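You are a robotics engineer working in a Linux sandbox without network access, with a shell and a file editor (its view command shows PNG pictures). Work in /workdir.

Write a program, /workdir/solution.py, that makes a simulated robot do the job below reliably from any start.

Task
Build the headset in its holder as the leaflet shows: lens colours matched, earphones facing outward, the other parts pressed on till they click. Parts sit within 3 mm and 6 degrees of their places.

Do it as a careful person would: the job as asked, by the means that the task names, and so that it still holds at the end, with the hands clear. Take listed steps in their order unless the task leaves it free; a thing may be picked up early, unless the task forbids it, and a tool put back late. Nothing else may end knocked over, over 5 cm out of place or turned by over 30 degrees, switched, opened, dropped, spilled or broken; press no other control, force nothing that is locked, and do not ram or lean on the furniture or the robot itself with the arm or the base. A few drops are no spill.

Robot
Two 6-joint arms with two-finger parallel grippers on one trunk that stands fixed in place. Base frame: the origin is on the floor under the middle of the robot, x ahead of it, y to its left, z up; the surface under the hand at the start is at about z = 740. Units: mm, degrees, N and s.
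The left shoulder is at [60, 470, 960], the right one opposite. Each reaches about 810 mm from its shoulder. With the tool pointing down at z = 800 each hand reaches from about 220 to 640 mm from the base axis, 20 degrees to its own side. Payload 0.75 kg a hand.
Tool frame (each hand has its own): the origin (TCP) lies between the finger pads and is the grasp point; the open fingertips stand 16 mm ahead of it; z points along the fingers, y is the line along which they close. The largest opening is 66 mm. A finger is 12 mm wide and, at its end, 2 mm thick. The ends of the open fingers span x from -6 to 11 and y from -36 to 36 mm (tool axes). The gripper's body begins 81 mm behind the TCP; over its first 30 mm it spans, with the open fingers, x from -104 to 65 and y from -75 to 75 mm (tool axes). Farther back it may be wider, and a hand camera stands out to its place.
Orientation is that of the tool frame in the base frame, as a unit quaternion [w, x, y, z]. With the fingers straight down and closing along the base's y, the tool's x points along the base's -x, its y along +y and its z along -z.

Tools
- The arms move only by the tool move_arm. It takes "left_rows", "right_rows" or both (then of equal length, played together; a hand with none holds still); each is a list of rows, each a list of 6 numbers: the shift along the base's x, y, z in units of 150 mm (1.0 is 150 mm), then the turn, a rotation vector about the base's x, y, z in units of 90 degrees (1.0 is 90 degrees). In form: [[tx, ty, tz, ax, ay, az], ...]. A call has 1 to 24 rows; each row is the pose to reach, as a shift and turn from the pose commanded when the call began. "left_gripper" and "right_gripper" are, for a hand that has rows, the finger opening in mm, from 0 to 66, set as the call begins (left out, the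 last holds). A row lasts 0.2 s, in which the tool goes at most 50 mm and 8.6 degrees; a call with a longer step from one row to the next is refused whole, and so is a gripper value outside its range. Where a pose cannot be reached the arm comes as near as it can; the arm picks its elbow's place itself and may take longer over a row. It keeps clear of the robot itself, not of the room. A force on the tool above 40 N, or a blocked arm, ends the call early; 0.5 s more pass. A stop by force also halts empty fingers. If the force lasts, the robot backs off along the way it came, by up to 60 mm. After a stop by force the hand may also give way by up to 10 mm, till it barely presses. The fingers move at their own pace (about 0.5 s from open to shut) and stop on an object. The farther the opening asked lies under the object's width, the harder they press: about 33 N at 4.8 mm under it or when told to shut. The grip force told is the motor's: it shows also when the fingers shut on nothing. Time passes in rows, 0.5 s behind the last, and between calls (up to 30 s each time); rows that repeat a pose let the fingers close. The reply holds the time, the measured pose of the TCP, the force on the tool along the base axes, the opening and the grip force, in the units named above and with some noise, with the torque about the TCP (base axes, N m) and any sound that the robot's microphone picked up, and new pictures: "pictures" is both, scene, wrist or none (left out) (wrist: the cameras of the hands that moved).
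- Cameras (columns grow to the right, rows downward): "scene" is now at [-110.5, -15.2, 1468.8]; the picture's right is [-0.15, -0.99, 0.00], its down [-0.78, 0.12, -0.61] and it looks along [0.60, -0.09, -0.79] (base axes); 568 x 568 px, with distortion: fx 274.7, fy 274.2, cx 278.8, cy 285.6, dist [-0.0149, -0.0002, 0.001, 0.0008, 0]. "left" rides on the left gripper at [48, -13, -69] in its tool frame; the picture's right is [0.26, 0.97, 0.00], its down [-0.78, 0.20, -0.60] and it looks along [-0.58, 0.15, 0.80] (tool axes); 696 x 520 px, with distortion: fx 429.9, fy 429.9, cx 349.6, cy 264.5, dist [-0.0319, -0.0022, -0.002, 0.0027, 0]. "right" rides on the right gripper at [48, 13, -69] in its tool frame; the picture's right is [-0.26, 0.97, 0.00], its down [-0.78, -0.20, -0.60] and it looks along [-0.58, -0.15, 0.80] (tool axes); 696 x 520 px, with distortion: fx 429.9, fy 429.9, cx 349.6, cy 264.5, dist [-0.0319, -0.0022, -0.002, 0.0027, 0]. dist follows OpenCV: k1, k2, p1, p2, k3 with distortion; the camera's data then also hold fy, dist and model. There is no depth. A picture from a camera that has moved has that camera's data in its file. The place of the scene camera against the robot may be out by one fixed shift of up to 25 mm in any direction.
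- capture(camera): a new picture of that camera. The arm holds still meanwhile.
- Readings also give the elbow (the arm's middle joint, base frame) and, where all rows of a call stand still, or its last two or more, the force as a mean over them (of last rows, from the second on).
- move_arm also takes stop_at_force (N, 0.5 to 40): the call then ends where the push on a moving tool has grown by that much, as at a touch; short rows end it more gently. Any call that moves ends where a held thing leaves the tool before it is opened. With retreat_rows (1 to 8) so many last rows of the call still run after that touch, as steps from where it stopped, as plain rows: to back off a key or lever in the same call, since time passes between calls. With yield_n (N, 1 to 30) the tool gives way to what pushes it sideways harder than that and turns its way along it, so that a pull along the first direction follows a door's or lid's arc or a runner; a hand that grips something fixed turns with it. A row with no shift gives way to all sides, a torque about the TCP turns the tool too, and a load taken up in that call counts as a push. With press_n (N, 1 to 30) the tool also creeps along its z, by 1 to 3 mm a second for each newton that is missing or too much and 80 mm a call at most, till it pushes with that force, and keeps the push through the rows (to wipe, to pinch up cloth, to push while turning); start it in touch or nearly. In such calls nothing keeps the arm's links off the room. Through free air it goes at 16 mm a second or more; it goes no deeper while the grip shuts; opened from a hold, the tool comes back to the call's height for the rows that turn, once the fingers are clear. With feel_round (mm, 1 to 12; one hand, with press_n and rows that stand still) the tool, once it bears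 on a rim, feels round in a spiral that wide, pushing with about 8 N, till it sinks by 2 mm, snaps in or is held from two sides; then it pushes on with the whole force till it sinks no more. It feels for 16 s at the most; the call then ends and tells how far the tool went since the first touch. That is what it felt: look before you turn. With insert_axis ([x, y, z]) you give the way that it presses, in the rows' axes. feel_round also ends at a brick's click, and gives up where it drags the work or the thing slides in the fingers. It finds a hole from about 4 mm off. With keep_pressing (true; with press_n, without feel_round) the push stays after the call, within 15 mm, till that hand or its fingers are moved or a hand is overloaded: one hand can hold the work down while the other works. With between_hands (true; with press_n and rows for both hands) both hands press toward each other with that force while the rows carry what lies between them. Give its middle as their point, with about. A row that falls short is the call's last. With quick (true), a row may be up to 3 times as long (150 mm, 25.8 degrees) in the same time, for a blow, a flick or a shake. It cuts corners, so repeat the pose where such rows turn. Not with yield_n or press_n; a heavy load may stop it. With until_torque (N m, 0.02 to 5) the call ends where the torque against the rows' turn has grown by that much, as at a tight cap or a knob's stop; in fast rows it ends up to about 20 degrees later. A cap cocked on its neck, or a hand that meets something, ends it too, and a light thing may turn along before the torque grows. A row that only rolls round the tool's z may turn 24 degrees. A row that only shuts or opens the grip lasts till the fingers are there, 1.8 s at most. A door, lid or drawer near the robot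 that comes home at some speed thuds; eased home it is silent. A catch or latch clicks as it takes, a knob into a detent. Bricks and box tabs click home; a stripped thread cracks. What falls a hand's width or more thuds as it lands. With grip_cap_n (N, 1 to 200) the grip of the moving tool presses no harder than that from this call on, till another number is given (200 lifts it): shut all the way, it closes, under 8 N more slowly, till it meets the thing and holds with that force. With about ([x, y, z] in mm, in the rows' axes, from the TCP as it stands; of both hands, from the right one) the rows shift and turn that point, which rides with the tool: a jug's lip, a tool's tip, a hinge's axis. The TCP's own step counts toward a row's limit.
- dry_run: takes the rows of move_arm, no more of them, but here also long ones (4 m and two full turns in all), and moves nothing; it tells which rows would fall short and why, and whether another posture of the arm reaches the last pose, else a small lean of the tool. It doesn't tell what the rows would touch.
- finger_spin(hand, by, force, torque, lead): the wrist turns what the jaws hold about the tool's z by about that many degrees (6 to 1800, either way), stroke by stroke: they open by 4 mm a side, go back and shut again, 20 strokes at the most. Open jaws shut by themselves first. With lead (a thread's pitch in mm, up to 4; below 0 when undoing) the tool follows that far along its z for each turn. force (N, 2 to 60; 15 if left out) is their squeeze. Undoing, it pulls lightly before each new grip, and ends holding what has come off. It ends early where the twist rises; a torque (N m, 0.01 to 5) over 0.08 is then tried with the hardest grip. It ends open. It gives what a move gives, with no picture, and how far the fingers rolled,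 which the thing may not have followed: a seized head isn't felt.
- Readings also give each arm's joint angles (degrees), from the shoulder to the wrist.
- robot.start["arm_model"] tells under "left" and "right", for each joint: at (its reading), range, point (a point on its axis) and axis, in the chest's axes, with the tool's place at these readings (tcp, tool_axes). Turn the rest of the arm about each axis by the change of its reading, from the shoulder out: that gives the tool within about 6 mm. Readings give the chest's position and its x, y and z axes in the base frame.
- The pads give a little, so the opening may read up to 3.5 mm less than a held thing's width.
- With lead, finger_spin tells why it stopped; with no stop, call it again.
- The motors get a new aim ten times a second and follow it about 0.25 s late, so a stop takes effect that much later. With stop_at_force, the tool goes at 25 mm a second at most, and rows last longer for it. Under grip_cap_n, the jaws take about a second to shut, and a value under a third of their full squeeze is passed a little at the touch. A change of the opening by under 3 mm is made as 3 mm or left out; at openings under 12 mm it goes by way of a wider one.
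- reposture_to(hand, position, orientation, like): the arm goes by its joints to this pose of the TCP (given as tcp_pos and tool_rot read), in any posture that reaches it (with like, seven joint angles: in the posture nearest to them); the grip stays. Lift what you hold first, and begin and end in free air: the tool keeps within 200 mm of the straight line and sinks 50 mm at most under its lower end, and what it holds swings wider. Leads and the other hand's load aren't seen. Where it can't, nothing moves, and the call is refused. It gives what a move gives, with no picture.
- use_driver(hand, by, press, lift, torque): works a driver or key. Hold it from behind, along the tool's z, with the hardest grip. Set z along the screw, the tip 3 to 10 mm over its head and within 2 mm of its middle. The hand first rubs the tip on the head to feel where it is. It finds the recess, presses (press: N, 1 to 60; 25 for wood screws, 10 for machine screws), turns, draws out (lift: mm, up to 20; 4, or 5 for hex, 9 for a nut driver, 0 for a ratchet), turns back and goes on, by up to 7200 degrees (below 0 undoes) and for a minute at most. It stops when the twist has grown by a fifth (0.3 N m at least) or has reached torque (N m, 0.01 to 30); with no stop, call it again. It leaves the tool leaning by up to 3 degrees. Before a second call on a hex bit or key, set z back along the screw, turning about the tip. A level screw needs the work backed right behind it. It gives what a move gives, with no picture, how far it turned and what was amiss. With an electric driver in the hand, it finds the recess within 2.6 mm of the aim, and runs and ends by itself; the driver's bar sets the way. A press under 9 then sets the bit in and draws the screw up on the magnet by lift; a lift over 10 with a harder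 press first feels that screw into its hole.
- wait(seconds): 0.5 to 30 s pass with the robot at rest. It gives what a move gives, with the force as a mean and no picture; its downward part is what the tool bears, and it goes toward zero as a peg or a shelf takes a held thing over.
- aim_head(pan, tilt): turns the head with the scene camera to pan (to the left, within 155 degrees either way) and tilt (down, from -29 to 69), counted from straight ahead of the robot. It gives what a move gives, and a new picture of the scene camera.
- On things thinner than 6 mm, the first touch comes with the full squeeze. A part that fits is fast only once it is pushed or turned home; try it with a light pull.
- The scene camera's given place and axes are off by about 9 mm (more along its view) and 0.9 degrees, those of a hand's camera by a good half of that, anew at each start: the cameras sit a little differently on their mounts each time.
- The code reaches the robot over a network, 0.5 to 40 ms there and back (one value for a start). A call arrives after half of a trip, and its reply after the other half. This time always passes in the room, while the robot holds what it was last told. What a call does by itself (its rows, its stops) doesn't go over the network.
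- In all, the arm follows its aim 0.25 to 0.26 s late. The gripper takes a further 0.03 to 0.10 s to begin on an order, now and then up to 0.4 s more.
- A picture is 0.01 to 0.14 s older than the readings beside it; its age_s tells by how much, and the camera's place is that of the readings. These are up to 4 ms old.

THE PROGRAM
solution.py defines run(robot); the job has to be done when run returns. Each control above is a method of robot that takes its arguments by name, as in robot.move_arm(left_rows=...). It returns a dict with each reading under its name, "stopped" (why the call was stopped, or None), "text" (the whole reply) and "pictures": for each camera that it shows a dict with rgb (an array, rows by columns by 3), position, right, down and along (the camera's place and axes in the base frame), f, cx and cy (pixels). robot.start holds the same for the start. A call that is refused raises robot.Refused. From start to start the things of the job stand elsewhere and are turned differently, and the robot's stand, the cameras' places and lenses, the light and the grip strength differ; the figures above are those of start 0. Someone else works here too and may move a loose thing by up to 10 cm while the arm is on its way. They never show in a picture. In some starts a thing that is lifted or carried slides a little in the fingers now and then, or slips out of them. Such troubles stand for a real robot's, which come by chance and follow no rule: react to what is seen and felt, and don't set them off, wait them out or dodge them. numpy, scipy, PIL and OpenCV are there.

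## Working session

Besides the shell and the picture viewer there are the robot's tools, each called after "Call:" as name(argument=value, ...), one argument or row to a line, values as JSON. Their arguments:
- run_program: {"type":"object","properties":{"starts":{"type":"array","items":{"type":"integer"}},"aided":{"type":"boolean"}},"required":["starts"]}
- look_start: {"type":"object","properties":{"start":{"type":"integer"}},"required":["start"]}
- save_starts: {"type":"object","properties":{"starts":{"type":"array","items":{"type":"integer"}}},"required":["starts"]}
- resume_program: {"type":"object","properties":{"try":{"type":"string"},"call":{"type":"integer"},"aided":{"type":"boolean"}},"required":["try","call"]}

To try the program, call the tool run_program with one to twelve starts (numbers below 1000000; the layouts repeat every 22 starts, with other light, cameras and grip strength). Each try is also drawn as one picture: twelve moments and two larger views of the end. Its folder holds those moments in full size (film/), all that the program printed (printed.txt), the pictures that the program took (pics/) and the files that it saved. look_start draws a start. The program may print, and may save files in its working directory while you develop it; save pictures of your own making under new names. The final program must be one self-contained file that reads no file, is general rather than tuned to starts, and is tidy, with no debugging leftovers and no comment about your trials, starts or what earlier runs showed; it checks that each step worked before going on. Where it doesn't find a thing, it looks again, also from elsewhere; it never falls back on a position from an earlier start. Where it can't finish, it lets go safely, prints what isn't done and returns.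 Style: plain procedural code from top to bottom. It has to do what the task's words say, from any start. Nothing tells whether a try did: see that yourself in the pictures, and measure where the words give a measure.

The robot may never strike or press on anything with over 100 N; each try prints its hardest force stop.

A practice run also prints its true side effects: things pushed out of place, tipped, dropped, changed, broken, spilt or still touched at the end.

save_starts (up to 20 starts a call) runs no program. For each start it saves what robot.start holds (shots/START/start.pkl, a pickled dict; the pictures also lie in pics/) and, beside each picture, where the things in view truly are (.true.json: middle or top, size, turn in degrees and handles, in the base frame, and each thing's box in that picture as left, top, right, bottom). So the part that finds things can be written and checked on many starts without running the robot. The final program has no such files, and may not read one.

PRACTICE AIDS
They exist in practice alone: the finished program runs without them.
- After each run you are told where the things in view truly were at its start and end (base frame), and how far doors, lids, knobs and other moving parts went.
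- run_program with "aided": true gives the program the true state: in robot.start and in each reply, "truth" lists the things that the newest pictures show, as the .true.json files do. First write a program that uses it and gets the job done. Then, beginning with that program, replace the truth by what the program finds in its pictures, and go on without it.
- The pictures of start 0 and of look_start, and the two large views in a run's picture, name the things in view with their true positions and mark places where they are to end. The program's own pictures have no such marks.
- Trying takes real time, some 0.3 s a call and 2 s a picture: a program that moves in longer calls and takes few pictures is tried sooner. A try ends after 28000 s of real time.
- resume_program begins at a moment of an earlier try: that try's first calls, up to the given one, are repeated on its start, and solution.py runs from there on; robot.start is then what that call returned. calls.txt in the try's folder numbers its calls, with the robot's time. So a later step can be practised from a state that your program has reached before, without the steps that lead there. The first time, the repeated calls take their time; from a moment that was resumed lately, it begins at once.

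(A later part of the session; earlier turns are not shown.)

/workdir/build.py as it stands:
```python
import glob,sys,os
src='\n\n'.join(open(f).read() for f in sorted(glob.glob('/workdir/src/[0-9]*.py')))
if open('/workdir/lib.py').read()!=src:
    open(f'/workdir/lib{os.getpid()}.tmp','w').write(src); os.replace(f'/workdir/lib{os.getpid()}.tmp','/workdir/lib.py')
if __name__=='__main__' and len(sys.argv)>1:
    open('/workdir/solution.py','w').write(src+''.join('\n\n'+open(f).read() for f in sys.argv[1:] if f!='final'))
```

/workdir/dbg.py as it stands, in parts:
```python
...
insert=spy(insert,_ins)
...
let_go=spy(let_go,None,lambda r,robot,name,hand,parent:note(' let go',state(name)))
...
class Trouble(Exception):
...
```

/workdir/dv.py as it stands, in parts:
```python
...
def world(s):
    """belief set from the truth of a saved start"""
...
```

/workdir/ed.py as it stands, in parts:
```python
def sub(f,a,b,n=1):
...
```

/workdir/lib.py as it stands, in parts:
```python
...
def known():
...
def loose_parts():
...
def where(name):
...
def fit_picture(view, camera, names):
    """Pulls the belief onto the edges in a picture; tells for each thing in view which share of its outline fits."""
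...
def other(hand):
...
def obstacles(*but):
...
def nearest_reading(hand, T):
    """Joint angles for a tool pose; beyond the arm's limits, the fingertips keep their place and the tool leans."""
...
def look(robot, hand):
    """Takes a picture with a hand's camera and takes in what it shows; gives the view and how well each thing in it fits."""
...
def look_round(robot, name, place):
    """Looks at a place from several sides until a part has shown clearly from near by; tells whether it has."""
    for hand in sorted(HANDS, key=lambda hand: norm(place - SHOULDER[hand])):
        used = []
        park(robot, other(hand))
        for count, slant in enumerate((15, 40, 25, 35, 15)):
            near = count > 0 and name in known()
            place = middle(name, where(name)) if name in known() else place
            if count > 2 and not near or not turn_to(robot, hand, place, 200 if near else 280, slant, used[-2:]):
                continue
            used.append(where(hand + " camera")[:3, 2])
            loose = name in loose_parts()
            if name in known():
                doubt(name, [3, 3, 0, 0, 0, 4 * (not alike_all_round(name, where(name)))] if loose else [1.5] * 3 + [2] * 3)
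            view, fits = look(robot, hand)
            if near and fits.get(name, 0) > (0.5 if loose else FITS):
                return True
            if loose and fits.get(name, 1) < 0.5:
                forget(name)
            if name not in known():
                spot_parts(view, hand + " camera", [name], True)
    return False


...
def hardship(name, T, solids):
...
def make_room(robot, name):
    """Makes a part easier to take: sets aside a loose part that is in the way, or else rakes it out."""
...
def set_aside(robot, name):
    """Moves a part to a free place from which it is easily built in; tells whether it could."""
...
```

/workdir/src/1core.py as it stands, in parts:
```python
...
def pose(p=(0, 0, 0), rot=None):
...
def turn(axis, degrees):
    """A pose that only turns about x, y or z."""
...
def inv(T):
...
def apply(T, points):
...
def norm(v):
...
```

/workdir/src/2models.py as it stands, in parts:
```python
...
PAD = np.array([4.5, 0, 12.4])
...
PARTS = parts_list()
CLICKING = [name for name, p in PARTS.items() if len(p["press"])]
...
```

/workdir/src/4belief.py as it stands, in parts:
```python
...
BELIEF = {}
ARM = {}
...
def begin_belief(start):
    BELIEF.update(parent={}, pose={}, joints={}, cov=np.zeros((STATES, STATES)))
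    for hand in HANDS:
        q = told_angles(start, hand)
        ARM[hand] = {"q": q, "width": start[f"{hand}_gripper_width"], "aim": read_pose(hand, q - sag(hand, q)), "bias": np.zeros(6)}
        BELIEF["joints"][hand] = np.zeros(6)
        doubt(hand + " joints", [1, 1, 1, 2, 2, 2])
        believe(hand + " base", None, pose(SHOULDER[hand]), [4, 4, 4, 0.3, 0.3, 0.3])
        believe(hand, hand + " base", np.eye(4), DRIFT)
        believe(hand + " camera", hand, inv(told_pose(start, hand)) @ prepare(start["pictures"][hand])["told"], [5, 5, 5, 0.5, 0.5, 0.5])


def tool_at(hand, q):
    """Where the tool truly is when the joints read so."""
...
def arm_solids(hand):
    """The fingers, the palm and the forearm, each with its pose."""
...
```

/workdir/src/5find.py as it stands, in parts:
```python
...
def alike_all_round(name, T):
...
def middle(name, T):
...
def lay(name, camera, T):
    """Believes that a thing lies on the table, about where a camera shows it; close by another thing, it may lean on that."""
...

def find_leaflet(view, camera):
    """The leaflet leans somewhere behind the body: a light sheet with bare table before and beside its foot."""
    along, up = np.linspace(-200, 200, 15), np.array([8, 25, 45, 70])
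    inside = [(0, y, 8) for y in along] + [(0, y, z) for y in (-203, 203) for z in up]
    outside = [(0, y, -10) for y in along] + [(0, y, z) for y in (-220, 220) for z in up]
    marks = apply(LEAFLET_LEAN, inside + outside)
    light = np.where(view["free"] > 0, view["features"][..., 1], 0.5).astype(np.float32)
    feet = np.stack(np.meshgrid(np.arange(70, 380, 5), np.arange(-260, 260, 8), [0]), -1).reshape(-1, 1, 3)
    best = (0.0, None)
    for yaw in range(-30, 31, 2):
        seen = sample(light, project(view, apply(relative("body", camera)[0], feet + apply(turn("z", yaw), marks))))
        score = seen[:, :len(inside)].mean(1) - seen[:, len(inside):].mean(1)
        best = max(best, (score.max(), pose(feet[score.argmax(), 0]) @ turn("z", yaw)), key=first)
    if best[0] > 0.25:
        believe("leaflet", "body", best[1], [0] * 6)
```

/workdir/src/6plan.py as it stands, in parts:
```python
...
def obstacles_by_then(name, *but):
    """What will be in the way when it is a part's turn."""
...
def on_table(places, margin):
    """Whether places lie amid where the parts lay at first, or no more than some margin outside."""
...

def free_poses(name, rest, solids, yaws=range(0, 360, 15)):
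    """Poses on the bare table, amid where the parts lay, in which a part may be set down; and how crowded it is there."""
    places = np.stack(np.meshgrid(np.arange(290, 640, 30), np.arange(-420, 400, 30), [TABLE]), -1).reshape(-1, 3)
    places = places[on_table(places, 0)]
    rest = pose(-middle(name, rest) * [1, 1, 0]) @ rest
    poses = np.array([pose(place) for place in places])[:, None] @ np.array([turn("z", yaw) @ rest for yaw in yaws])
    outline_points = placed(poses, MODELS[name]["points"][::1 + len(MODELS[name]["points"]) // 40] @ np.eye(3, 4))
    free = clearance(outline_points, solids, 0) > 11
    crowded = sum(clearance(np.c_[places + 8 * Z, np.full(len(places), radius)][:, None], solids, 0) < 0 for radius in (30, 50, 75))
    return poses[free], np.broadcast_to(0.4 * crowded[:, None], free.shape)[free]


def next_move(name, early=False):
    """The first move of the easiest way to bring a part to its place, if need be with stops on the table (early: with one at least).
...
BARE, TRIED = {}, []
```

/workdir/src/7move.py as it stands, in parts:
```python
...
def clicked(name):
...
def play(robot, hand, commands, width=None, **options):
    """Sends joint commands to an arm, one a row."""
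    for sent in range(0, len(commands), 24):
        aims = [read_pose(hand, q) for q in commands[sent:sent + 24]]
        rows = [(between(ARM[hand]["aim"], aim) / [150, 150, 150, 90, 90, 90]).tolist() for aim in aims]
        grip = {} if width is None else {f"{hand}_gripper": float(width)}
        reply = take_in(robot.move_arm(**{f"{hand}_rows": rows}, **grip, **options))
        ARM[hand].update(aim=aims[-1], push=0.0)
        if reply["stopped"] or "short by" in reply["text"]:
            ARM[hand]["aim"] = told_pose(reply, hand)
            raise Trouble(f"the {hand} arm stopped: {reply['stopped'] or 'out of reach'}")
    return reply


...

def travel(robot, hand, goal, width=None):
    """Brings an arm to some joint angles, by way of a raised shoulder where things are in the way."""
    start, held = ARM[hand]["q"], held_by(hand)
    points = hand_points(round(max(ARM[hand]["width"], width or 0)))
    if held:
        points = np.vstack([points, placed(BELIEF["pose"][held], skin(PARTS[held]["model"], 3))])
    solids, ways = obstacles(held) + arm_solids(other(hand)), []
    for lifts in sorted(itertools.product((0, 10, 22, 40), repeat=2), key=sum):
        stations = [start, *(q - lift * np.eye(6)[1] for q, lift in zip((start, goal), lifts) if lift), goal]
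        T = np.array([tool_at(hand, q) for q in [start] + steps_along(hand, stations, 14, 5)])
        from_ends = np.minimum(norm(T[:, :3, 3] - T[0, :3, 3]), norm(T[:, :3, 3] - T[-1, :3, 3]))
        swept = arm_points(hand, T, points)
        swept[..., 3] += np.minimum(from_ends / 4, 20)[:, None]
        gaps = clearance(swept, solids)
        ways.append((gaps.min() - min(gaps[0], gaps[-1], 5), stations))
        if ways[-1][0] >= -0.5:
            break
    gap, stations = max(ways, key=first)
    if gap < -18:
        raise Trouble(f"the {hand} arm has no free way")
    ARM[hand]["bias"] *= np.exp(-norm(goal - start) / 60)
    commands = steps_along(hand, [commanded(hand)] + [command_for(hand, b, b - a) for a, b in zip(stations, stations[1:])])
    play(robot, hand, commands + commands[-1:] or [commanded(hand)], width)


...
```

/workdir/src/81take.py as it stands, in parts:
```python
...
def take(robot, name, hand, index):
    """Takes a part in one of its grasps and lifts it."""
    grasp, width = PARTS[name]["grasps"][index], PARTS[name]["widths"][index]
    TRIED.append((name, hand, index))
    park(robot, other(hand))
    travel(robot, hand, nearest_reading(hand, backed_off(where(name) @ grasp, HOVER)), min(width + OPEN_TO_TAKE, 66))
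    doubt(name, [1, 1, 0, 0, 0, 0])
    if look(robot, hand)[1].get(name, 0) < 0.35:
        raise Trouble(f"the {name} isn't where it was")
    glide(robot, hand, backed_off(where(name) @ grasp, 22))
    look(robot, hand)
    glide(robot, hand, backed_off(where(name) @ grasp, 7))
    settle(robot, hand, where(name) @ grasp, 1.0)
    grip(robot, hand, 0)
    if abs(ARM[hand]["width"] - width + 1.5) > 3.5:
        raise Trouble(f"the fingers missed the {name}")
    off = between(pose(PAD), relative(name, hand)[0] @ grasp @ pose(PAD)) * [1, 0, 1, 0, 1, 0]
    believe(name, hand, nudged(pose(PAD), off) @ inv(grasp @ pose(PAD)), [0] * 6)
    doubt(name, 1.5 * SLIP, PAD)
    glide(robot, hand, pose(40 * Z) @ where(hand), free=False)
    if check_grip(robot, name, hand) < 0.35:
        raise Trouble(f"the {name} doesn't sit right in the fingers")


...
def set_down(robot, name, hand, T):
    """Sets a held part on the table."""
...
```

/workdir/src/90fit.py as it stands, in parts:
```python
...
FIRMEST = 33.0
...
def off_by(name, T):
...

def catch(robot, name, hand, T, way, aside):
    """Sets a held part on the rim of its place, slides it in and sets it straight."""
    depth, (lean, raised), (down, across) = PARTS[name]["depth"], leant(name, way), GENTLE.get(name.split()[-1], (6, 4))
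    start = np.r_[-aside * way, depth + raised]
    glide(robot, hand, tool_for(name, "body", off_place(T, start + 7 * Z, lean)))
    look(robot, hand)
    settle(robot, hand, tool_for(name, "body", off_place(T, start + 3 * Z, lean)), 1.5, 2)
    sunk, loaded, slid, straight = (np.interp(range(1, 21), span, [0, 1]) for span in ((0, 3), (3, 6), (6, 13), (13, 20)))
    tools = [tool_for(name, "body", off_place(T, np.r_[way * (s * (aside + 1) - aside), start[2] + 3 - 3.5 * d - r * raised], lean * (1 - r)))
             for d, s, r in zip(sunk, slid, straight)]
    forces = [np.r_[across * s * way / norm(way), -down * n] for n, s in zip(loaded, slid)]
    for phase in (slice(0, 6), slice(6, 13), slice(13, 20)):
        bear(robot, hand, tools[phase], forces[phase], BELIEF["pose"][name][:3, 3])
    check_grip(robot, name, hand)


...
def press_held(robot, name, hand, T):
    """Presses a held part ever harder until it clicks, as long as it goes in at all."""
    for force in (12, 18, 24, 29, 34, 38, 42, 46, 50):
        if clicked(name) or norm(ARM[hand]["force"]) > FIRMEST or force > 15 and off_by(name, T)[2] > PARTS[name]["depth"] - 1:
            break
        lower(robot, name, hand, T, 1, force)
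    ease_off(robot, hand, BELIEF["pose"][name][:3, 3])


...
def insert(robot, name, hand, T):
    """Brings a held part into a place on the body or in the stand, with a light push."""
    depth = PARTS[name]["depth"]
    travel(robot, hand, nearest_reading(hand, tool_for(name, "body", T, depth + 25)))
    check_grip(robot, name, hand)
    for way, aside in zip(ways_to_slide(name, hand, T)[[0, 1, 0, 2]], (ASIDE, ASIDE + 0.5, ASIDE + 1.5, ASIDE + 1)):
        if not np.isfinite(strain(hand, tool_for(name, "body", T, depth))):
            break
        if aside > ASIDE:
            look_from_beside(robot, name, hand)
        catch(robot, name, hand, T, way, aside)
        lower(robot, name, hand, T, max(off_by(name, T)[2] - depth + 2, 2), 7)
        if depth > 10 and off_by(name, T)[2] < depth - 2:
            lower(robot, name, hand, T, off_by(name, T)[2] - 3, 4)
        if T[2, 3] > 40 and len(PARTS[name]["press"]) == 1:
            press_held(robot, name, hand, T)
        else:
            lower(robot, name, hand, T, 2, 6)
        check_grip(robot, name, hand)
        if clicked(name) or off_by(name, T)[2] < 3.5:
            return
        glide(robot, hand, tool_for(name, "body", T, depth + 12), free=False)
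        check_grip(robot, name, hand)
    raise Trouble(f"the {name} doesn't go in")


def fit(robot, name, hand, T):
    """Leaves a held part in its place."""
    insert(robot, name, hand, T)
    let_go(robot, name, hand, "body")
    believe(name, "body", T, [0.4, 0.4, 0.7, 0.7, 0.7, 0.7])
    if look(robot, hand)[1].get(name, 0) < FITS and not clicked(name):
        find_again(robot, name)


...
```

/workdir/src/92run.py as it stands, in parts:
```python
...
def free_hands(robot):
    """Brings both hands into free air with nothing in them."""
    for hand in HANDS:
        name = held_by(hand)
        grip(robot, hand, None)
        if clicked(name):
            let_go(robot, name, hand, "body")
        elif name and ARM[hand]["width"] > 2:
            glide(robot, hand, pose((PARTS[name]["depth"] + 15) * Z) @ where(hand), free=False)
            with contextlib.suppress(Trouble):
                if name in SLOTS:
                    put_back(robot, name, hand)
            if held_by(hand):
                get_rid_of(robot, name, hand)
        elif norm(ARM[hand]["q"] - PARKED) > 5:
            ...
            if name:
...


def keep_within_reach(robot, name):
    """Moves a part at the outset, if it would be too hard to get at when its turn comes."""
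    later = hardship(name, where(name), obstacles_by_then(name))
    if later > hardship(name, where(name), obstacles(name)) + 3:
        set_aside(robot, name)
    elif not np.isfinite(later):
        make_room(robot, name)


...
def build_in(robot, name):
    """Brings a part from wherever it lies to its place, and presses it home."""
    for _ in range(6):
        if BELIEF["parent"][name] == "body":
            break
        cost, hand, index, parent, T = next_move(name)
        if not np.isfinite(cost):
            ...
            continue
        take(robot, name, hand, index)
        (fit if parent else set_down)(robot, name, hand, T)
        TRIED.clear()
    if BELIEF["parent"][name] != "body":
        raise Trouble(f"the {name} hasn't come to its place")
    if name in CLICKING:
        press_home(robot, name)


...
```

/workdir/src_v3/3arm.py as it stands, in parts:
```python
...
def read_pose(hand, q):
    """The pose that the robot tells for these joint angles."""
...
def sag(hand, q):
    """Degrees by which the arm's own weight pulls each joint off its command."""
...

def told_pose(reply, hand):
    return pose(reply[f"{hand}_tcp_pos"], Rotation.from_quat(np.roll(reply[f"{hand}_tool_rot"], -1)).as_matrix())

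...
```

```bash
cd /workdir; cp -r src src_v4; cat > p1.py <<'E'
from ed import sub
# 1: aim after a stop
sub('7move.py','''            ARM[hand]["aim"] = told_pose(reply, hand)
''','''            ARM[hand]["aim"] = resting_aim(hand, ARM[hand]["q"])
''')
sub('3arm.py','''def told_pose(reply, hand):''','''def resting_aim(hand, q):
    """The commanded pose with which an arm rests at these joint angles, as at the start and after a stop."""
    return read_pose(hand, q - sag(hand, q))


def told_pose(reply, hand):''')
sub('4belief.py','''"aim": read_pose(hand, q - sag(hand, q))''','''"aim": resting_aim(hand, q)''')
# 5: travel
sub('7move.py','''def travel(robot, hand, goal, width=None):
    """Brings an arm to some joint angles, by way of a raised shoulder where things are in the way."""''','''def ways_up(hand, q):
    """Stations by which an arm may leave some joint angles: none, with a raised shoulder, or with the tool lifted straight up."""
    raised = [[q - lift * np.eye(6)[1]] for lift in (10, 22, 40)]
    lifted = [nearest_reading(hand, pose(height * Z) @ tool_at(hand, q)) for height in (60, 130)]
    return [[], raised[0], raised[1], lifted[:1], raised[2], lifted]


def travel(robot, hand, goal, width=None):
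    """Brings an arm to some joint angles, over the things that are in the way."""''')
sub('7move.py','''    solids, ways = obstacles(held) + arm_solids(other(hand)), []
    for lifts in sorted(itertools.product((0, 10, 22, 40), repeat=2), key=sum):
        stations = [start, *(q - lift * np.eye(6)[1] for q, lift in zip((start, goal), lifts) if lift), goal]
''','''    solids, ways = obstacles(held) + arm_solids(other(hand)), []
    leaving, arriving = ways_up(hand, start), ways_up(hand, goal)
    for i, k in sorted(itertools.product(range(len(leaving)), repeat=2), key=sum):
        stations = [start, *leaving[i], *arriving[k][::-1], goal]
''')
sub('7move.py','def ways_up(','def detours(')
sub('7move.py','ways_up(hand, start), ways_up(hand, goal)','detours(hand, start), detours(hand, goal)')
# catch: slower ramp, a little more weight while straightening
sub('90fit.py','''    sunk, loaded, slid, straight = (np.interp(range(1, 21), span, [0, 1]) for span in ((0, 3), (3, 6), (6, 13), (13, 20)))''',
'''    sunk, loaded, slid, straight = (np.interp(range(1, 24), span, [0, 1]) for span in ((0, 4), (4, 9), (9, 16), (16, 23)))''')
sub('90fit.py','''    forces = [np.r_[across * s * way / norm(way), -down * n] for n, s in zip(loaded, slid)]
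    for phase in (slice(0, 6), slice(6, 13), slice(13, 20)):''','''    forces = [np.r_[across * s * way / norm(way), -down * n - 2 * r] for n, s, r in zip(loaded, slid, straight)]
    for phase in (slice(0, 9), slice(9, 16), slice(16, 23)):''')
# 2: pressing
sub('90fit.py','''    """Presses a held part ever harder until it clicks, as long as it goes in at all."""
    for force in (12, 18, 24, 29, 34, 38, 42, 46, 50):
        if clicked(name) or norm(ARM[hand]["force"]) > FIRMEST or force > 15 and off_by(name, T)[2] > PARTS[name]["depth"] - 1:
            break
''','''    """Presses a held part ever harder until it clicks, as long as it goes in at all and the fingers don't slide down on it."""
    for force in (12, 18, 24, 29, 34, 38, 42, 46, 50):
        height = off_by(name, T)[2]
        if clicked(name) or norm(ARM[hand]["force"]) > FIRMEST or height < -4 or force > 15 and height > PARTS[name]["depth"] - 1:
            break
''')
sub('90fit.py','''        if T[2, 3] > 40 and len(PARTS[name]["press"]) == 1:''','''        if T[2, 3] > 40 and name in CLICKING and norm(apply(inv(BELIEF["pose"][name]), PAD)[:2]) < 30:''')
sub('90fit.py','''        if clicked(name) or off_by(name, T)[2] < 3.5:
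            return''','''        if clicked(name) or off_by(name, T)[2] < (7 if depth > 10 else 3.8):
            return''')
E
python3 p1.py; grep -n "let go\|grip" runs/020_start*/notes.txt | grep -B0 -A0 "xxxx"; python3 - <<'E'
import re,glob,collections,numpy as np
# believed offset at the last grip check of each insertion pass
for pat in ['018','019','020']:
  for f in sorted(glob.glob(f'/workdir/runs/{pat}*/notes.txt')):
    if 'start51' in f: continue
    name=None; L=[l for l in open(f) if '] obs' not in l]; snap=False
    for i,l in enumerate(L):
        if 'INSERT' in l: name=l.split(None,3)[3].split(' lean')[0]; snap=False
        if 'snap' in l: snap=True
        if ' grip ' in l and 'bear' in L[i-1] and i+1<len(L) and 'bear' not in L[i+1] and not snap:
            print(f.split('/')[3][2:].replace('_start',':'),name,l.split('grip')[1].split('>')[0].strip(),'LETGO' if 'let go' in L[i+1] else 'retry') if ('let go' not in L[i+1] or abs(float(l.split('[')[2].split()[2]))>2.2) else 0
E
```

```text
8:2 strap dial right 0.64 33.1 [ 0.2  2.5 15.6  0.1  0.7 -0.7] <497,-113,1000 y-72 t1 f992 retry
8:4 face cushion left 0.47 11.2 [ 0.4  0.7  2.3 -0.2 -0.4  0.2] <598,34,808 y-90 t0 f789 LETGO
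9:14 nose guard right 0.54 13.2 [ 0.6 -1.3  2.7 -2.3 -0.6  0.7] <512,-16,802 y91 t2 f789 LETGO
9:15 strap dial right 0.63 32.6 [-0.8 -1.2  7.9 -1.   0.1  0.8] <547,-16,994 y-70 t4 f985 retry
9:19 left strap arm left 0.79 4.9 [-1.1 -1.4 20.1 -1.6  1.2  0.9] <501,72,870 y92 t3 f806 retry
9:19 left strap arm left 0.8 4.9 [-2.8 -0.1 20.1 -0.9  1.   0.8] <500,72,870 y92 t2 f805 retry
9:19 left strap arm left 0.78 4.9 [-1.8 -0.2 20.6 -1.7  1.5  1.3] <502,72,870 y92 t3 f806 retry
9:19 left strap arm left 0.77 4.9 [-3.4 -0.6 20.6 -1.   0.8  1.1] <499,71,870 y92 t2 f806 retry
9:19 left strap arm left 0.71 4.9 [ 1.   3.  19.2  0.5 -0.2 -0.2] <416,-196,826 y1 t3 f761 retry
9:3 face cushion right 0.48 11.2 [ 1.   1.3  2.4  1.5 -0.5  0. ] <498,-64,808 y-90 t0 f789 LETGO
0:44 face cushion right 0.52 11.0 [ 1.5  0.6  3.2  0.5 -0.8  0. ] <448,-114,809 y-90 t1 f788 LETGO
0:52 left strap arm left 0.74 5.0 [-2.1 -1.4 18.  -1.   0.4  0.1] <495,123,870 y90 t2 f805 retry
0:54 face cushion right 0.42 11.1 [ 1.1 -4.1  4.8 -2.  -0.9  0. ] <498,-114,809 y-90 t2 f788 retry
0:54 face cushion right 0.47 11.1 [ 0.9  0.2  3.1 -0.2 -0.1 -0. ] <499,-113,808 y-90 t1 f789 LETGO
0:57 face cushion left 0.46 10.8 [-0.6  1.5  2.6  0.2  0.3 -0.1] <498,-66,808 y-90 t0 f789 LETGO
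0:61 left earphone right 0.41 32.8 [-0.9 -1.  79.6 -0.2 -0.3  0.1] <496,28,934 y-91 t1 f916 retry
0:61 left earphone right 0.38 32.8 [-5.   3.  80.7  0.2  0.1  0.6] <493,33,934 y-95 t2 f916 retry
0:61 left earphone right 0.44 32.8 [-1.1 -4.9 80.6 -7.6  0.3  2.6] <496,26,934 y-95 t3 f915 retry
0:61 left earphone right 0.35 32.8 [ 0.3  0.3 80.3  0.1 -0.2 -0. ] <498,26,934 y-98 t2 f916 retry
0:63 right strap arm right 0.73 4.7 [ 0.9 -0.6  2.3 -0.1  0.  -0.4] <478,-192,808 y-2 t0 f744 LETGO
0:64 head band right 0.59 29.4 [  -3.6    2.6 -152.7    0.2    5.8   -1.1] <550,-14,791 y88 t2 f748 LETGO
0:65 face cushion left 0.49 11.1 [-0.4  1.6  2.5  0.3  0.3 -0.1] <497,-66,808 y-90 t0 f789 LETGO
```

```bash
cd /workdir; (OMP_NUM_THREADS=1 python3 t_twin.py 020_start44 020_start52 020_start54 020_start55 020_start56 > /tmp/a.txt &  OMP_NUM_THREADS=1 python3 t_twin.py 020_start57 020_start60 020_start61 020_start63 020_start65 > /tmp/b.txt; wait); cat /tmp/a.txt /tmp/b.txt | grep -v nose; grep nose /tmp/a.txt /tmp/b.txt | cut -d: -f2- | awk '$6<0.6 || /<<</'
```

```text
0:44 220 face cush up 0.54 fit [0.55 0.39 0.07 0.12] score [0.33 0.23 0.1  0.12] 
0:44 331 left earp up 0.67 fit [0.71 0.35 0.21 0.21] score [0.7  0.49 0.3  0.3 ] 
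0:44 357 right ear up 0.68 fit [0.68 0.37 0.22 0.24] score [0.73 0.49 0.31 0.35] 
0:52 255 face cush up 0.61 fit [0.61 0.56 0.13 0.14] score [0.18 0.19 0.08 0.05] 
0:52 393 left earp up 0.7 fit [0.7  0.34 0.22 0.24] score [0.78 0.54 0.38 0.39] 
0:52 410 left earp up 0.63 fit [0.63 0.43 0.21 0.19] score [0.66 0.52 0.28 0.29] 
0:52 453 right ear up 0.82 fit [0.82 0.31 0.3  0.28] score [0.74 0.45 0.38 0.36] 
0:54 238 face cush up 0.56 fit [0.56 0.34 0.17 0.15] score [0.24 0.14 0.08 0.1 ] 
0:54 260 face cush up 0.59 fit [0.59 0.4  0.24 0.25] score [0.16 0.1  0.09 0.08] 
0:54 390 left earp up 0.71 fit [0.73 0.39 0.2  0.17] score [0.76 0.55 0.33 0.31] 
0:54 418 right ear up 0.7 fit [0.72 0.31 0.19 0.28] score [0.76 0.46 0.31 0.35] 
0:54 436 right ear up 0.59 fit [0.62 0.4  0.19 0.22] score [0.67 0.56 0.32 0.33] 
0:55 249 face cush up 0.56 fit [0.56 0.5  0.15 0.2 ] score [0.54 0.43 0.12 0.13] 
0:55 266 face cush up 0.6 fit [0.6  0.52 0.11 0.15] score [0.6  0.55 0.16 0.23] 
0:55 377 left earp up 0.79 fit [0.78 0.3  0.24 0.23] score [0.87 0.53 0.44 0.43] 
0:55 404 right ear up 0.76 fit [0.77 0.43 0.27 0.23] score [0.74 0.5  0.34 0.31] 
0:56 223 face cush up 0.51 fit [0.51 0.37 0.2  0.16] score [0.27 0.18 0.09 0.13] 
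0:56 239 face cush up 0.61 fit [0.62 0.53 0.16 0.13] score [0.7  0.63 0.28 0.19] 
0:56 363 left earp up 0.59 fit [0.6  0.38 0.21 0.3 ] score [0.69 0.54 0.35 0.43] 
0:56 382 left earp up 0.76 fit [0.78 0.29 0.27 0.28] score [0.77 0.43 0.33 0.33] 
0:56 412 right ear up 0.76 fit [0.76 0.41 0.29 0.26] score [0.78 0.57 0.4  0.37] 
0:57 267 face cush up 0.59 fit [0.59 0.5  0.2  0.17] score [0.69 0.62 0.32 0.22] 
0:57 382 left earp up 0.71 fit [0.74 0.38 0.23 0.21] score [0.78 0.48 0.34 0.28] 
0:57 405 left earp up 0.82 fit [0.82 0.29 0.3  0.33] score [0.73 0.43 0.38 0.4 ] 
0:57 433 right ear up 0.75 fit [0.76 0.37 0.26 0.15] score [0.71 0.48 0.34 0.25] 
0:60 237 face cush up 0.53 fit [0.54 0.49 0.15 0.11] score [0.   0.   0.07 0.04] 
0:60 351 left earp up 0.76 fit [0.76 0.37 0.27 0.25] score [0.79 0.52 0.35 0.36] 
0:60 368 left earp up 0.69 fit [0.69 0.39 0.22 0.26] score [0.69 0.48 0.29 0.33] 
0:60 395 right ear up 0.68 fit [0.68 0.4  0.25 0.25] score [0.72 0.53 0.36 0.34] 
0:61 210 face cush up 0.61 fit [0.61 0.5  0.16 0.15] score [0.7  0.62 0.27 0.2 ] 
0:61 327 left earp up 0.38 fit [0.36 0.75 0.24 0.3 ] score [0.42 0.63 0.28 0.35] <<<
0:61 426 left earp up 0.61 fit [0.63 0.26 0.19 0.17] score [0.7  0.44 0.33 0.32] 
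0:61 447 left earp up 0.73 fit [0.74 0.3  0.25 0.29] score [0.73 0.45 0.34 0.39] 
0:61 481 right ear up 0.71 fit [0.72 0.37 0.23 0.21] score [0.78 0.54 0.35 0.32] 
0:63 269 face cush up 0.6 fit [0.61 0.52 0.14 0.13] score [0.64 0.6  0.18 0.14] 
0:63 383 left earp up 0.78 fit [0.78 0.41 0.25 0.27] score [0.87 0.61 0.42 0.45] 
0:63 412 right ear up 0.7 fit [0.72 0.45 0.25 0.23] score [0.79 0.59 0.39 0.34] 
0:65 216 face cush up 0.6 fit [0.6  0.54 0.15 0.11] score [0.7  0.64 0.26 0.17] 
0:65 333 left earp up 0.82 fit [0.81 0.34 0.3  0.33] score [0.72 0.45 0.38 0.39] 
0:65 360 right ear up 0.7 fit [0.72 0.32 0.21 0.21] score [0.74 0.48 0.32 0.32] 
0:44 69 nose guar up 0.66 fit [0.66 0.67 0.29 0.3 ] score [0.74 0.75 0.42 0.43] <<<
0:52 103 nose guar up 0.71 fit [0.73 0.72 0.36 0.34] score [0.8  0.8  0.45 0.44] <<<
0:54 69 nose guar up 0.68 fit [0.68 0.68 0.29 0.32] score [0.74 0.74 0.4  0.43] <<<
0:55 86 nose guar up 0.58 fit [0.58 0.57 0.27 0.26] score [0.69 0.68 0.42 0.41] <<<
0:56 76 nose guar up 0.69 fit [0.69 0.71 0.22 0.24] score [0.76 0.77 0.34 0.35] <<<
0:57 115 nose guar up 0.73 fit [0.74 0.73 0.33 0.32] score [0.76 0.76 0.44 0.44] <<<
0:60 92 nose guar up 0.66 fit [0.67 0.67 0.14 0.18] score [0.76 0.76 0.27 0.31] <<<
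0:61 62 nose guar up 0.46 fit [0.48 0.48 0.27 0.27] score [0.6  0.6  0.41 0.41] <<<
0:63 117 nose guar up 0.72 fit [0.72 0.7  0.22 0.23] score [0.79 0.78 0.35 0.37] <<<
0:65 66 nose guar up 0.73 fit [0.74 0.73 0.38 0.39] score [0.81 0.8  0.47 0.48] <<<
```

```bash
cd /workdir; cat > p2.py <<'E'
from ed import sub
sub('5find.py','''def find_leaflet(view, camera):''','''def lies_turned_round(view, camera, name):
    """Whether a loose part fits a picture better when turned round; if so, that is believed from now on."""
    before, T, tried = copy.deepcopy(BELIEF), where(name), []
    centre = pose(middle(name, T))
    for yaw in (0, 180):
        lay(name, camera, centre @ turn("z", yaw) @ inv(centre) @ T)
        tried.append((fit_picture(view, camera, [name]).get(name, 0), copy.deepcopy(BELIEF)))
        BELIEF.update(copy.deepcopy(before))
    if tried[1][0] > 1.07 * tried[0][0]:
        BELIEF.update(tried[1][1])
    return tried[1][0] > 1.07 * tried[0][0]


def find_leaflet(view, camera):''')
sub('81take.py','''    if look(robot, hand)[1].get(name, 0) < 0.35:
        raise Trouble(f"the {name} isn't where it was")
''','''    view, fits = look(robot, hand)
    if fits.get(name, 0) < 0.35:
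        raise Trouble(f"the {name} isn't where it was")
    if name in loose_parts() and not alike_all_round(name, where(name)) and lies_turned_round(view, hand + " camera", name):
        raise Trouble(f"the {name} lies the other way round")
''')
sub('81take.py','''    grasp, width = PARTS[name]["grasps"][index], PARTS[name]["widths"][index]
''','''    grasp, width = PARTS[name]["grasps"][index], PARTS[name]["widths"][index]
    lift = max(40, PARTS[name]["depth"] + 15) if BELIEF["parent"][name] else 40
''')
sub('81take.py','pose(40 * Z) @ where(hand), free=False','pose(lift * Z) @ where(hand), free=False')
sub('90fit.py','''def catch(robot''','''def own_place(name):
    """The pose on the body in which a part is to end, in the turn that is nearest to its present one."""
    turns = len(PARTS[name]["twins"])
    return min((PARTS[name]["goal"] @ turn("z", 360 * k / turns) for k in range(turns)), key=lambda T: norm(off_by(name, T)[3:]))


def seated(name, T):
    """Whether a part has gone into a place, if perhaps not yet home."""
    off = off_by(name, T)
    return clicked(name) or norm(off[:2]) < 8 and off[2] < (7 if PARTS[name]["depth"] > 10 else 3.8) and norm(off[3:]) < 15


def catch(robot''')
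sub('90fit.py','''        if clicked(name) or off_by(name, T)[2] < (7 if depth > 10 else 3.8):
''','''        if seated(name, T):
''')
sub('90fit.py','''def fit(robot, name, hand, T):
    """Leaves a held part in its place."""
    insert(robot, name, hand, T)
    let_go(robot, name, hand, "body")
''','''def leave_in_place(robot, name, hand):
    """Lets go of a part that has gone into its place, and looks whether it stays there."""
    T = own_place(name)
    let_go(robot, name, hand, "body")
''')
sub('92run.py','''        if clicked(name):
            let_go(robot, name, hand, "body")
''','''        if name and ARM[hand]["width"] > 2 and seated(name, own_place(name)):
            leave_in_place(robot, name, hand)
''')
sub('92run.py','''    for _ in range(6):
        if BELIEF["parent"][name] == "body":
            break
        cost''','''    for moves in itertools.count():
        if seated(name, own_place(name)):
            break
        if moves == 6:
            raise Trouble(f"the {name} hasn't come to its place")
        cost''')
sub('92run.py','''        (fit if parent else set_down)(robot, name, hand, T)
        TRIED.clear()
    if BELIEF["parent"][name] != "body":
        raise Trouble(f"the {name} hasn't come to its place")
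''','''        if parent:
            insert(robot, name, hand, T)
            leave_in_place(robot, name, hand)
        else:
            set_down(robot, name, hand, T)
        TRIED.clear()
''')
sub('92run.py','''    """Moves a part at the outset, if it would be too hard to get at when its turn comes."""
    later = hardship(name, where(name), obstacles_by_then(name))
    if later > hardship(name, where(name), obstacles(name)) + 3:
        set_aside(robot, name)
    elif not np.isfinite(later):
        make_room(robot, name)
''','''    """Moves a part at the outset, if the growing headset would screen it or make it hard to get at when its turn comes."""
    now, later = (hardship(name, where(name), solids) for solids in (obstacles(name), obstacles_by_then(name)))
    screened = PARTS[name]["goal"][2, 3] > 90 and behind_body(middle(name, where(name)), 0)
    if (screened or later > now + 3) and set_aside(robot, name):
        return
    if not np.isfinite(later):
        make_room(robot, name)
''')
sub('6plan.py','''def free_poses(name''','''def behind_body(places, margin):
    """Whether places lie behind the body, as seen from the robot, or within some margin of there."""
    local = apply(inv(where("body")), places)
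    return (local[..., 0] > 65 - margin) & (np.abs(local[..., 1]) < 165 + margin)


def free_poses(name''')
sub('6plan.py','places = places[on_table(places, 0)]','places = places[on_table(places, 0) & ~behind_body(places, 30)]')
E
python3 p2.py; python3 build.py dbg.py; cat RUNS; cat t_plan.py; cat > t_keep.py <<'E'
from dv import *
import sys
for s in map(int,sys.argv[1:]):
    world(s); B=where('body')[:3,3]; out=[]
    for n in PARTS:
        if n not in known(): continue
        now,later=(hardship(n,where(n),so) for so in (obstacles(n),obstacles_by_then(n)))
        scr=PARTS[n]["goal"][2,3]>90 and behind_body(middle(n,where(n)),0)
        if scr or later>now+3 or not np.isfinite(later):
            c,h,i,_,T=next_move(n,True)
            out.append(f"{n}{(middle(n,where(n))-B)[:2].round().astype(int)} now {now:.1f} later {later:.1f} {'S' if scr else ''} plan {c:.1f} {h} to {(T[:2,3]-B[:2]).round().astype(int)}")
    print(s,B[:2].astype(int),' | '.join(out),flush=True)
E
(OMP_NUM_THREADS=1 python3 t_keep.py $(seq 0 10) > /tmp/a.txt & OMP_NUM_THREADS=1 python3 t_keep.py $(seq 11 21) > /tmp/b.txt; wait); cat /tmp/a.txt /tmp/b.txt
```

```text
015_start0 016_start0
from dv import *
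import sys
def do(n,early=False):
    o=n.replace('lens ','').replace('strap ','')[:11]+':'
    for k in range(4):
        cost,hand,i,par,T=next_move(n,early)
        if not np.isfinite(cost):
            o+=' FAIL@'+str(middle(n,where(n))[:2].round())
            if not early: believe(n,'body',PARTS[n]['goal'],[0]*6)
            break
        a=lean_of(where(n)@PARTS[n]['grasps'][i]); believe(n,par,T,[0]*6); b=lean_of(where(n)@PARTS[n]['grasps'][i])
        o+=f" {hand[0]}{cost:.1f}({a},{b})"+(f"z{apply(PARTS[n]['grasps'][i],PAD)[2]:.0f}w{PARTS[n]['widths'][i]:.0f}" if 'arm' in n else '')+('' if par else '>')
        if par or early: break
    return o
for s in map(int,sys.argv[2:]):
    miss=world(s); out=[]; t0=time.time()
    for j,n in enumerate(PARTS):
        if n in miss or sys.argv[1] not in n: believe(n,'body',PARTS[n]['goal'],[0]*6); continue
        out.append(do(n))
    print(s,where('body')[:2,3],f'{time.time()-t0:.0f}s','miss',len(miss),' | '.join(o for o in out if o),flush=True)
0 [ 447 -115] left earphone[125 -44] now 0.4 later 0.4 S plan 4.0 right to [-156  -30] | strap dial[  76 -162] now 0.0 later 0.0 S plan 3.1 right to [  83 -215]
1 [547  85] nose guard[102  59] now inf later inf  plan inf left to [-581  -85]
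2 [ 497 -115] 
3 [497 -65] blue lens ring[118  24] now inf later inf  plan inf left to [-494   97] | left earphone[119 -77] now 0.9 later 3.5 S plan 5.4 right to [-141   65]
4 [597  35] 
5 [497  35] 
6 [547  35] strap dial[  81 -148] now inf later 0.9 S plan inf left to [-547  -35]
7 [497  35] 
8 [497  35] 
9 [497  35] left earphone[  84 -145] now 0.8 later 0.8 S plan 4.1 right to [-207 -131]
10 [ 497 -115] 
11 [ 547 -115] 
12 [547  35] strap dial[127 105] now 2.5 later 2.1 S plan 10.2 left to [-107   25]
13 [497 -65] right earphone[  78 -145] now 0.2 later 0.2 S plan 3.8 right to [-141 -145]
14 [547 -15] right earphone[ 125 -140] now 2.1 later inf S plan 6.9 right to [  14 -280]
15 [547 -15] strap dial[112 -71] now inf later inf S plan inf left to [-547   15]
16 [497  35] left earphone[  82 -158] now 1.1 later 0.4 S plan 5.0 right to [-118   20]
17 [497 -65] 
18 [497  85] nose guard[128 -13] now inf later inf  plan inf left to [-531  -85]
19 [497 -15] blue lens ring[110  13] now inf later inf  plan inf left to [-494   47] | strap dial[116 -98] now 1.2 later 1.4 S plan 7.5 right to [-117  -45]
20 [547 -15] 
21 [497 -65] 
```

```bash
cd /workdir; echo "020_start64 020_start61 020_start52 020_start56" > RUNS; grep MARK runs/020_start64/notes.txt | tail -4; grep MARK runs/020_start61/notes.txt | sed -n 9,12p; python3 build.py dbg.py; python3 -c "import ast;ast.parse(open('solution.py').read())"; python3 -m pyflakes lib.py 2>/dev/null | head
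```

```text
[459 792] MARK build right earphone
[505 854] MARK build head band
[549 930] MARK build head band
[593 996] MARK build head band
[292 504] MARK build right strap arm
[325 555] MARK build left earphone
[424 716] MARK build left earphone
[477 796] MARK build right earphone
```

Call:
resume_program(
  try="020_start64",
  call=505,
  aided=true,
)

```text
start 64: the program ran to its end; ended at 980 s after 74 calls; force stops 0; side effects: none; picture: runs/021_start64/film.png
truly, at the start (base frame, mm): earphone middle [410.0, 125.0, 758.0], turned -117.0 degrees; earphone middle [473.0, 124.0, 758.0], turned 22.0 degrees; nose guard middle [358.0, -32.0, 747.0], turned -165.0 degrees; blue lens barrel middle [308.0, 281.0, 753.0], turned 120.0 degrees; orange lens barrel middle [641.0, 135.0, 753.0], turned 105.0 degrees; blue lens ring middle [345.0, 209.0, 745.0], turned 179.0 degrees; orange lens ring middle [333.0, 50.0, 745.0], turned 103.0 degrees; face cushion middle [495.0, 257.0, 759.0], turned 100.0 degrees; strap arm middle [467.0, -193.0, 808.0], turned 0.0 degrees; strap arm middle [527.0, -193.0, 808.0], turned 0.0 degrees; head band middle [682.0, -281.0, 761.0], turned -73.0 degrees; strap dial middle [452.0, -324.0, 747.0], turned 161.0 degrees; headset body middle [547.0, -15.0, 777.0], turned -90.0 degrees
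truly, at the end (base frame, mm): earphone middle [546.0, 77.0, 856.0], turned 90.0 degrees; earphone middle [547.0, -108.0, 856.0], turned -90.0 degrees; nose guard middle [512.0, -16.0, 800.0], turned -90.0 degrees; blue lens barrel middle [549.0, 16.0, 801.0], turned -160.0 degrees; orange lens barrel middle [549.0, -48.0, 801.0], turned 108.0 degrees; blue lens ring middle [549.0, 16.0, 814.0], turned 120.0 degrees; orange lens ring middle [549.0, -48.0, 814.0], turned 134.0 degrees; face cushion middle [546.0, -16.0, 807.0], turned -90.0 degrees; strap arm middle [546.0, 71.0, 852.0], turned -90.0 degrees; strap arm middle [547.0, -103.0, 852.0], turned -90.0 degrees; head band middle [546.0, -16.0, 943.0], turned 90.0 degrees; strap dial middle [546.0, -16.0, 985.0], turned -124.0 degrees; short divider middle [607.0, -580.0, 766.0], turned -90.0 degrees; short divider middle [647.0, -580.0, 766.0], turned -90.0 degrees
```

```bash
cd /workdir; OMP_NUM_THREADS=1 python3 summ.py 021; grep -v "] obs" runs/021_start64/notes.txt | sed -n 1,45p | cut -c1-200
```

```text
== 021_start64
{0 resumed 020_start64 505 build head band 0.37} 
[0] head band: P6.58r T22 g.59 I60 g.51 c g.51 g.5 {29 POKE head band} 10 15 20 25 !snap 30 
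[43] strap dial: P4.68r T44 g.74 I44 g.63 c g.49 12 18 !snap 24 g.59 {74 END {'clicks': 10, 'pops': 0}}
[0 854] resumed 020_start64 505 build head band 0.37
[0 854] MARK build head band
[0 854] PLAN head band 6.58 right 476 body [  0.   0. 160.] 
[0 854] TAKE head band right 476 lean 22
[11 870]  grip 0.59 12.5 [ 629. -303.  792.] <631,-298,793 y-72 t82 f764> <547,-16,777 y-90 t0 f748>
[11 870] INSERT head band right lean 60 [ 51.  36.  86. -83.  45. -76.]
[14 877]  grip 0.51 12.5 [-1.1  0.7 32.  -0.8 -0.1 -0.7] <544,-15,978 y90 t1 f934> <547,-16,777 y-90 t0 f748>
[14 877]  catch [1. 1.]
[19 885]   bear r 5 [-2. -3.  4.] [-4.1 -1.  12.8 -0.2 -6.1  0.6] <537,-17,958 y92 t7 f912> <547,-16,777 y-90 t0 f748>
[20 887]   bear r 5 [-7. -8.  2.] [ 0.3 -0.  10.1 -0.3 -5.6 -0.1] <541,-16,956 y91 t7 f909> <547,-16,777 y-90 t0 f748>
[21 889]   bear r 7 [-0. -0. -1.] [ 1.  -0.6  7.6 -0.   0.6 -0.1] <545,-18,955 y92 t3 f908> <547,-16,777 y-90 t0 f748>
[22 889]  grip 0.51 12.5 [ 1.2 -0.3  8.6  1.  -0.7  0.2] <545,-18,955 y92 t3 f908> <547,-16,777 y-90 t0 f748>
[23 894]   bear r 7 [-5. -6.  6.] [ 1.5 -0.6  6.2  0.3  0.4 -0.4] <545,-18,955 y91 t3 f907> <547,-16,777 y-90 t0 f748>
[24 896]   bear r 4 [ 0. -0.  4.] [ 1.1 -0.6 -0.9 -0.3  0.1 -0.2] <546,-16,944 y91 t0 f901> <547,-16,777 y-89 t0 f748>
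[25 898]   bear r 6 [-6. -6.  8.] [ 2.   0.1 -0.6  0.1 -0.3 -0.2] <547,-16,945 y91 t1 f901> <547,-16,777 y-89 t0 f748>
[26 898]  grip 0.5 12.5 [ 3.2  0.  -1.2 -0.3 -0.6 -0.9] <547,-16,945 y91 t1 f901> <547,-16,777 y-89 t0 f748>
[28 903]  let go [  1.3  -0.2 -11.   -1.    0.2  -0.6] <547,-15,944 y91 t0 f901> <547,-16,777 y-89 t0 f748>
[29 903] POKE head band
[36 919]   bear l 5 [-5.  4.  5.] [-0.5  0.2  0.6 -0.1  0.5  0.5] <547,-16,944 y91 t0 f901> <547,-16,777 y-89 t0 f748>
[37 921]   bear l 10 [-2.  2.  7.] [-0.5  0.2  0.6 -0.1  0.5  0.5] <547,-15,944 y91 t0 f901> <547,-16,777 y-89 t0 f748>
[38 923]   bear l 15 [-2.  2. 13.] [-0.5  0.2  0.6 -0.1  0.5  0.5] <547,-15,944 y91 t0 f901> <547,-16,777 y-89 t0 f748>
[39 925]   bear l 20 [ 0. -1. 19.] [-0.5  0.2  0.6 -0.1  0.5  0.5] <546,-15,944 y91 t0 f901> <547,-15,777 y-89 t0 f748>
[40 927]   bear l 25 [-7.  6. 20.] [-0.5  0.2  0.6 -0.1  0.5  0.5] <546,-15,944 y91 t1 f900> <547,-15,777 y-89 t0 f748>
[41 929]   ! move_arm snap 
[41 929]   bear l 30 [-5.  3. 24.] [-0.5  0.2  0.6 -0.1  0.5  0.5] <547,-15,943 y91 t0 f900> <547,-15,777 y-89 t0 f748>
[42 931]   bear l 6 [-2.  0.  6.] [-0.5  0.2  0.6 -0.1  0.5  0.5] <547,-15,943 y91 t0 f900> <547,-15,777 y-89 t0 f748>
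[43 932] MARK build strap dial
[43 932] PLAN strap dial 4.68 right 1542 body [  0.   0. 238.] 
[43 932] TAKE strap dial right 1542 lean 44
[54 948]  grip 0.74 32.7 [ 447. -328.  787.] <452,-324,787 y161 t0 f780> <547,-15,777 y-89 t0 f748>
[54 948] INSERT strap dial right lean 44 [43. 38. 57.  0. 44. -8.]
[56 953]  grip 0.63 32.7 [-2.5  1.6 33.4 -0.2  0.5  0.2] <545,-13,1018 y-124 t1 f1011> <547,-15,777 y-89 t0 f748>
[56 953]  catch [0.7 0.7]
[61 959]   bear r 5 [1. 1. 5.] [-1.4 -2.4  8.2  7.5 -8.3 -0.1] <544,-19,993 y-124 t11 f982> <547,-15,777 y-89 t0 f748>
[62 961]   bear r 5 [-5. -6.  2.] [-0.2 -0.   6.9  7.  -7.9  0.1] <545,-16,991 y-124 t10 f981> <547,-15,777 y-89 t0 f748>
[63 963]   bear r 7 [-6. -6.  1.] [-0.8 -0.1  1.9 -0.4  0.2 -0.3] <546,-16,987 y-124 t1 f979> <546,-16,777 y-90 t0 f748>
[64 963]  grip 0.49 32.7 [-0.9  0.4  1.9  0.1 -0.1 -0.2] <546,-16,987 y-124 t1 f979> <546,-16,777 y-90 t0 f748>
[65 966]   bear r 7 [-5. -4.  5.] [-0.8  0.3  1.9  0.3 -0.1 -0.1] <546,-16,986 y-124 t0 f979> <546,-16,777 y-90 t0 f748>
[66 968]   bear r 12 [-4. -5.  9.] [-0.9  0.2  1.7  0.2  0.2 -0.3] <546,-16,986 y-124 t1 f979> <546,-16,777 y-90 t0 f748>
[67 970]   bear r 18 [-3. -4. 13.] [-0.9 -0.   1.7  0.1  0.2 -0.2] <546,-16,986 y-124 t0 f979> <546,-16,777 y-90 t0 f748>
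[68 972]   ! move_arm snap 
[68 972]   bear r 24 [-2. -3. 16.] [-1.  -0.3  1.1 -0.1  0.2 -0. ] <546,-16,985 y-124 t0 f978> <546,-16,777 y-90 t0 f748>
[69 974]   bear r 6 [3. 3. 4.] [-1.2 -0.   0.8 -0.1  0.4 -0. ] <546,-16,985 y-124 t0 f978> <546,-16,777 y-90 t0 f748>
[70 974]  grip 0.59 32.7 [-0.8  0.4  0.9  0.5 -0.4 -0.1] <546,-16,985 y-124 t0 f978> <546,-16,777 y-90 t0 f748>
[72 976]  let go [-2.4 -1.  -2.2  0.   0.1 -0. ] <546,-16,985 y-124 t0 f978> <546,-16,777 y-90 t0 f748>
```

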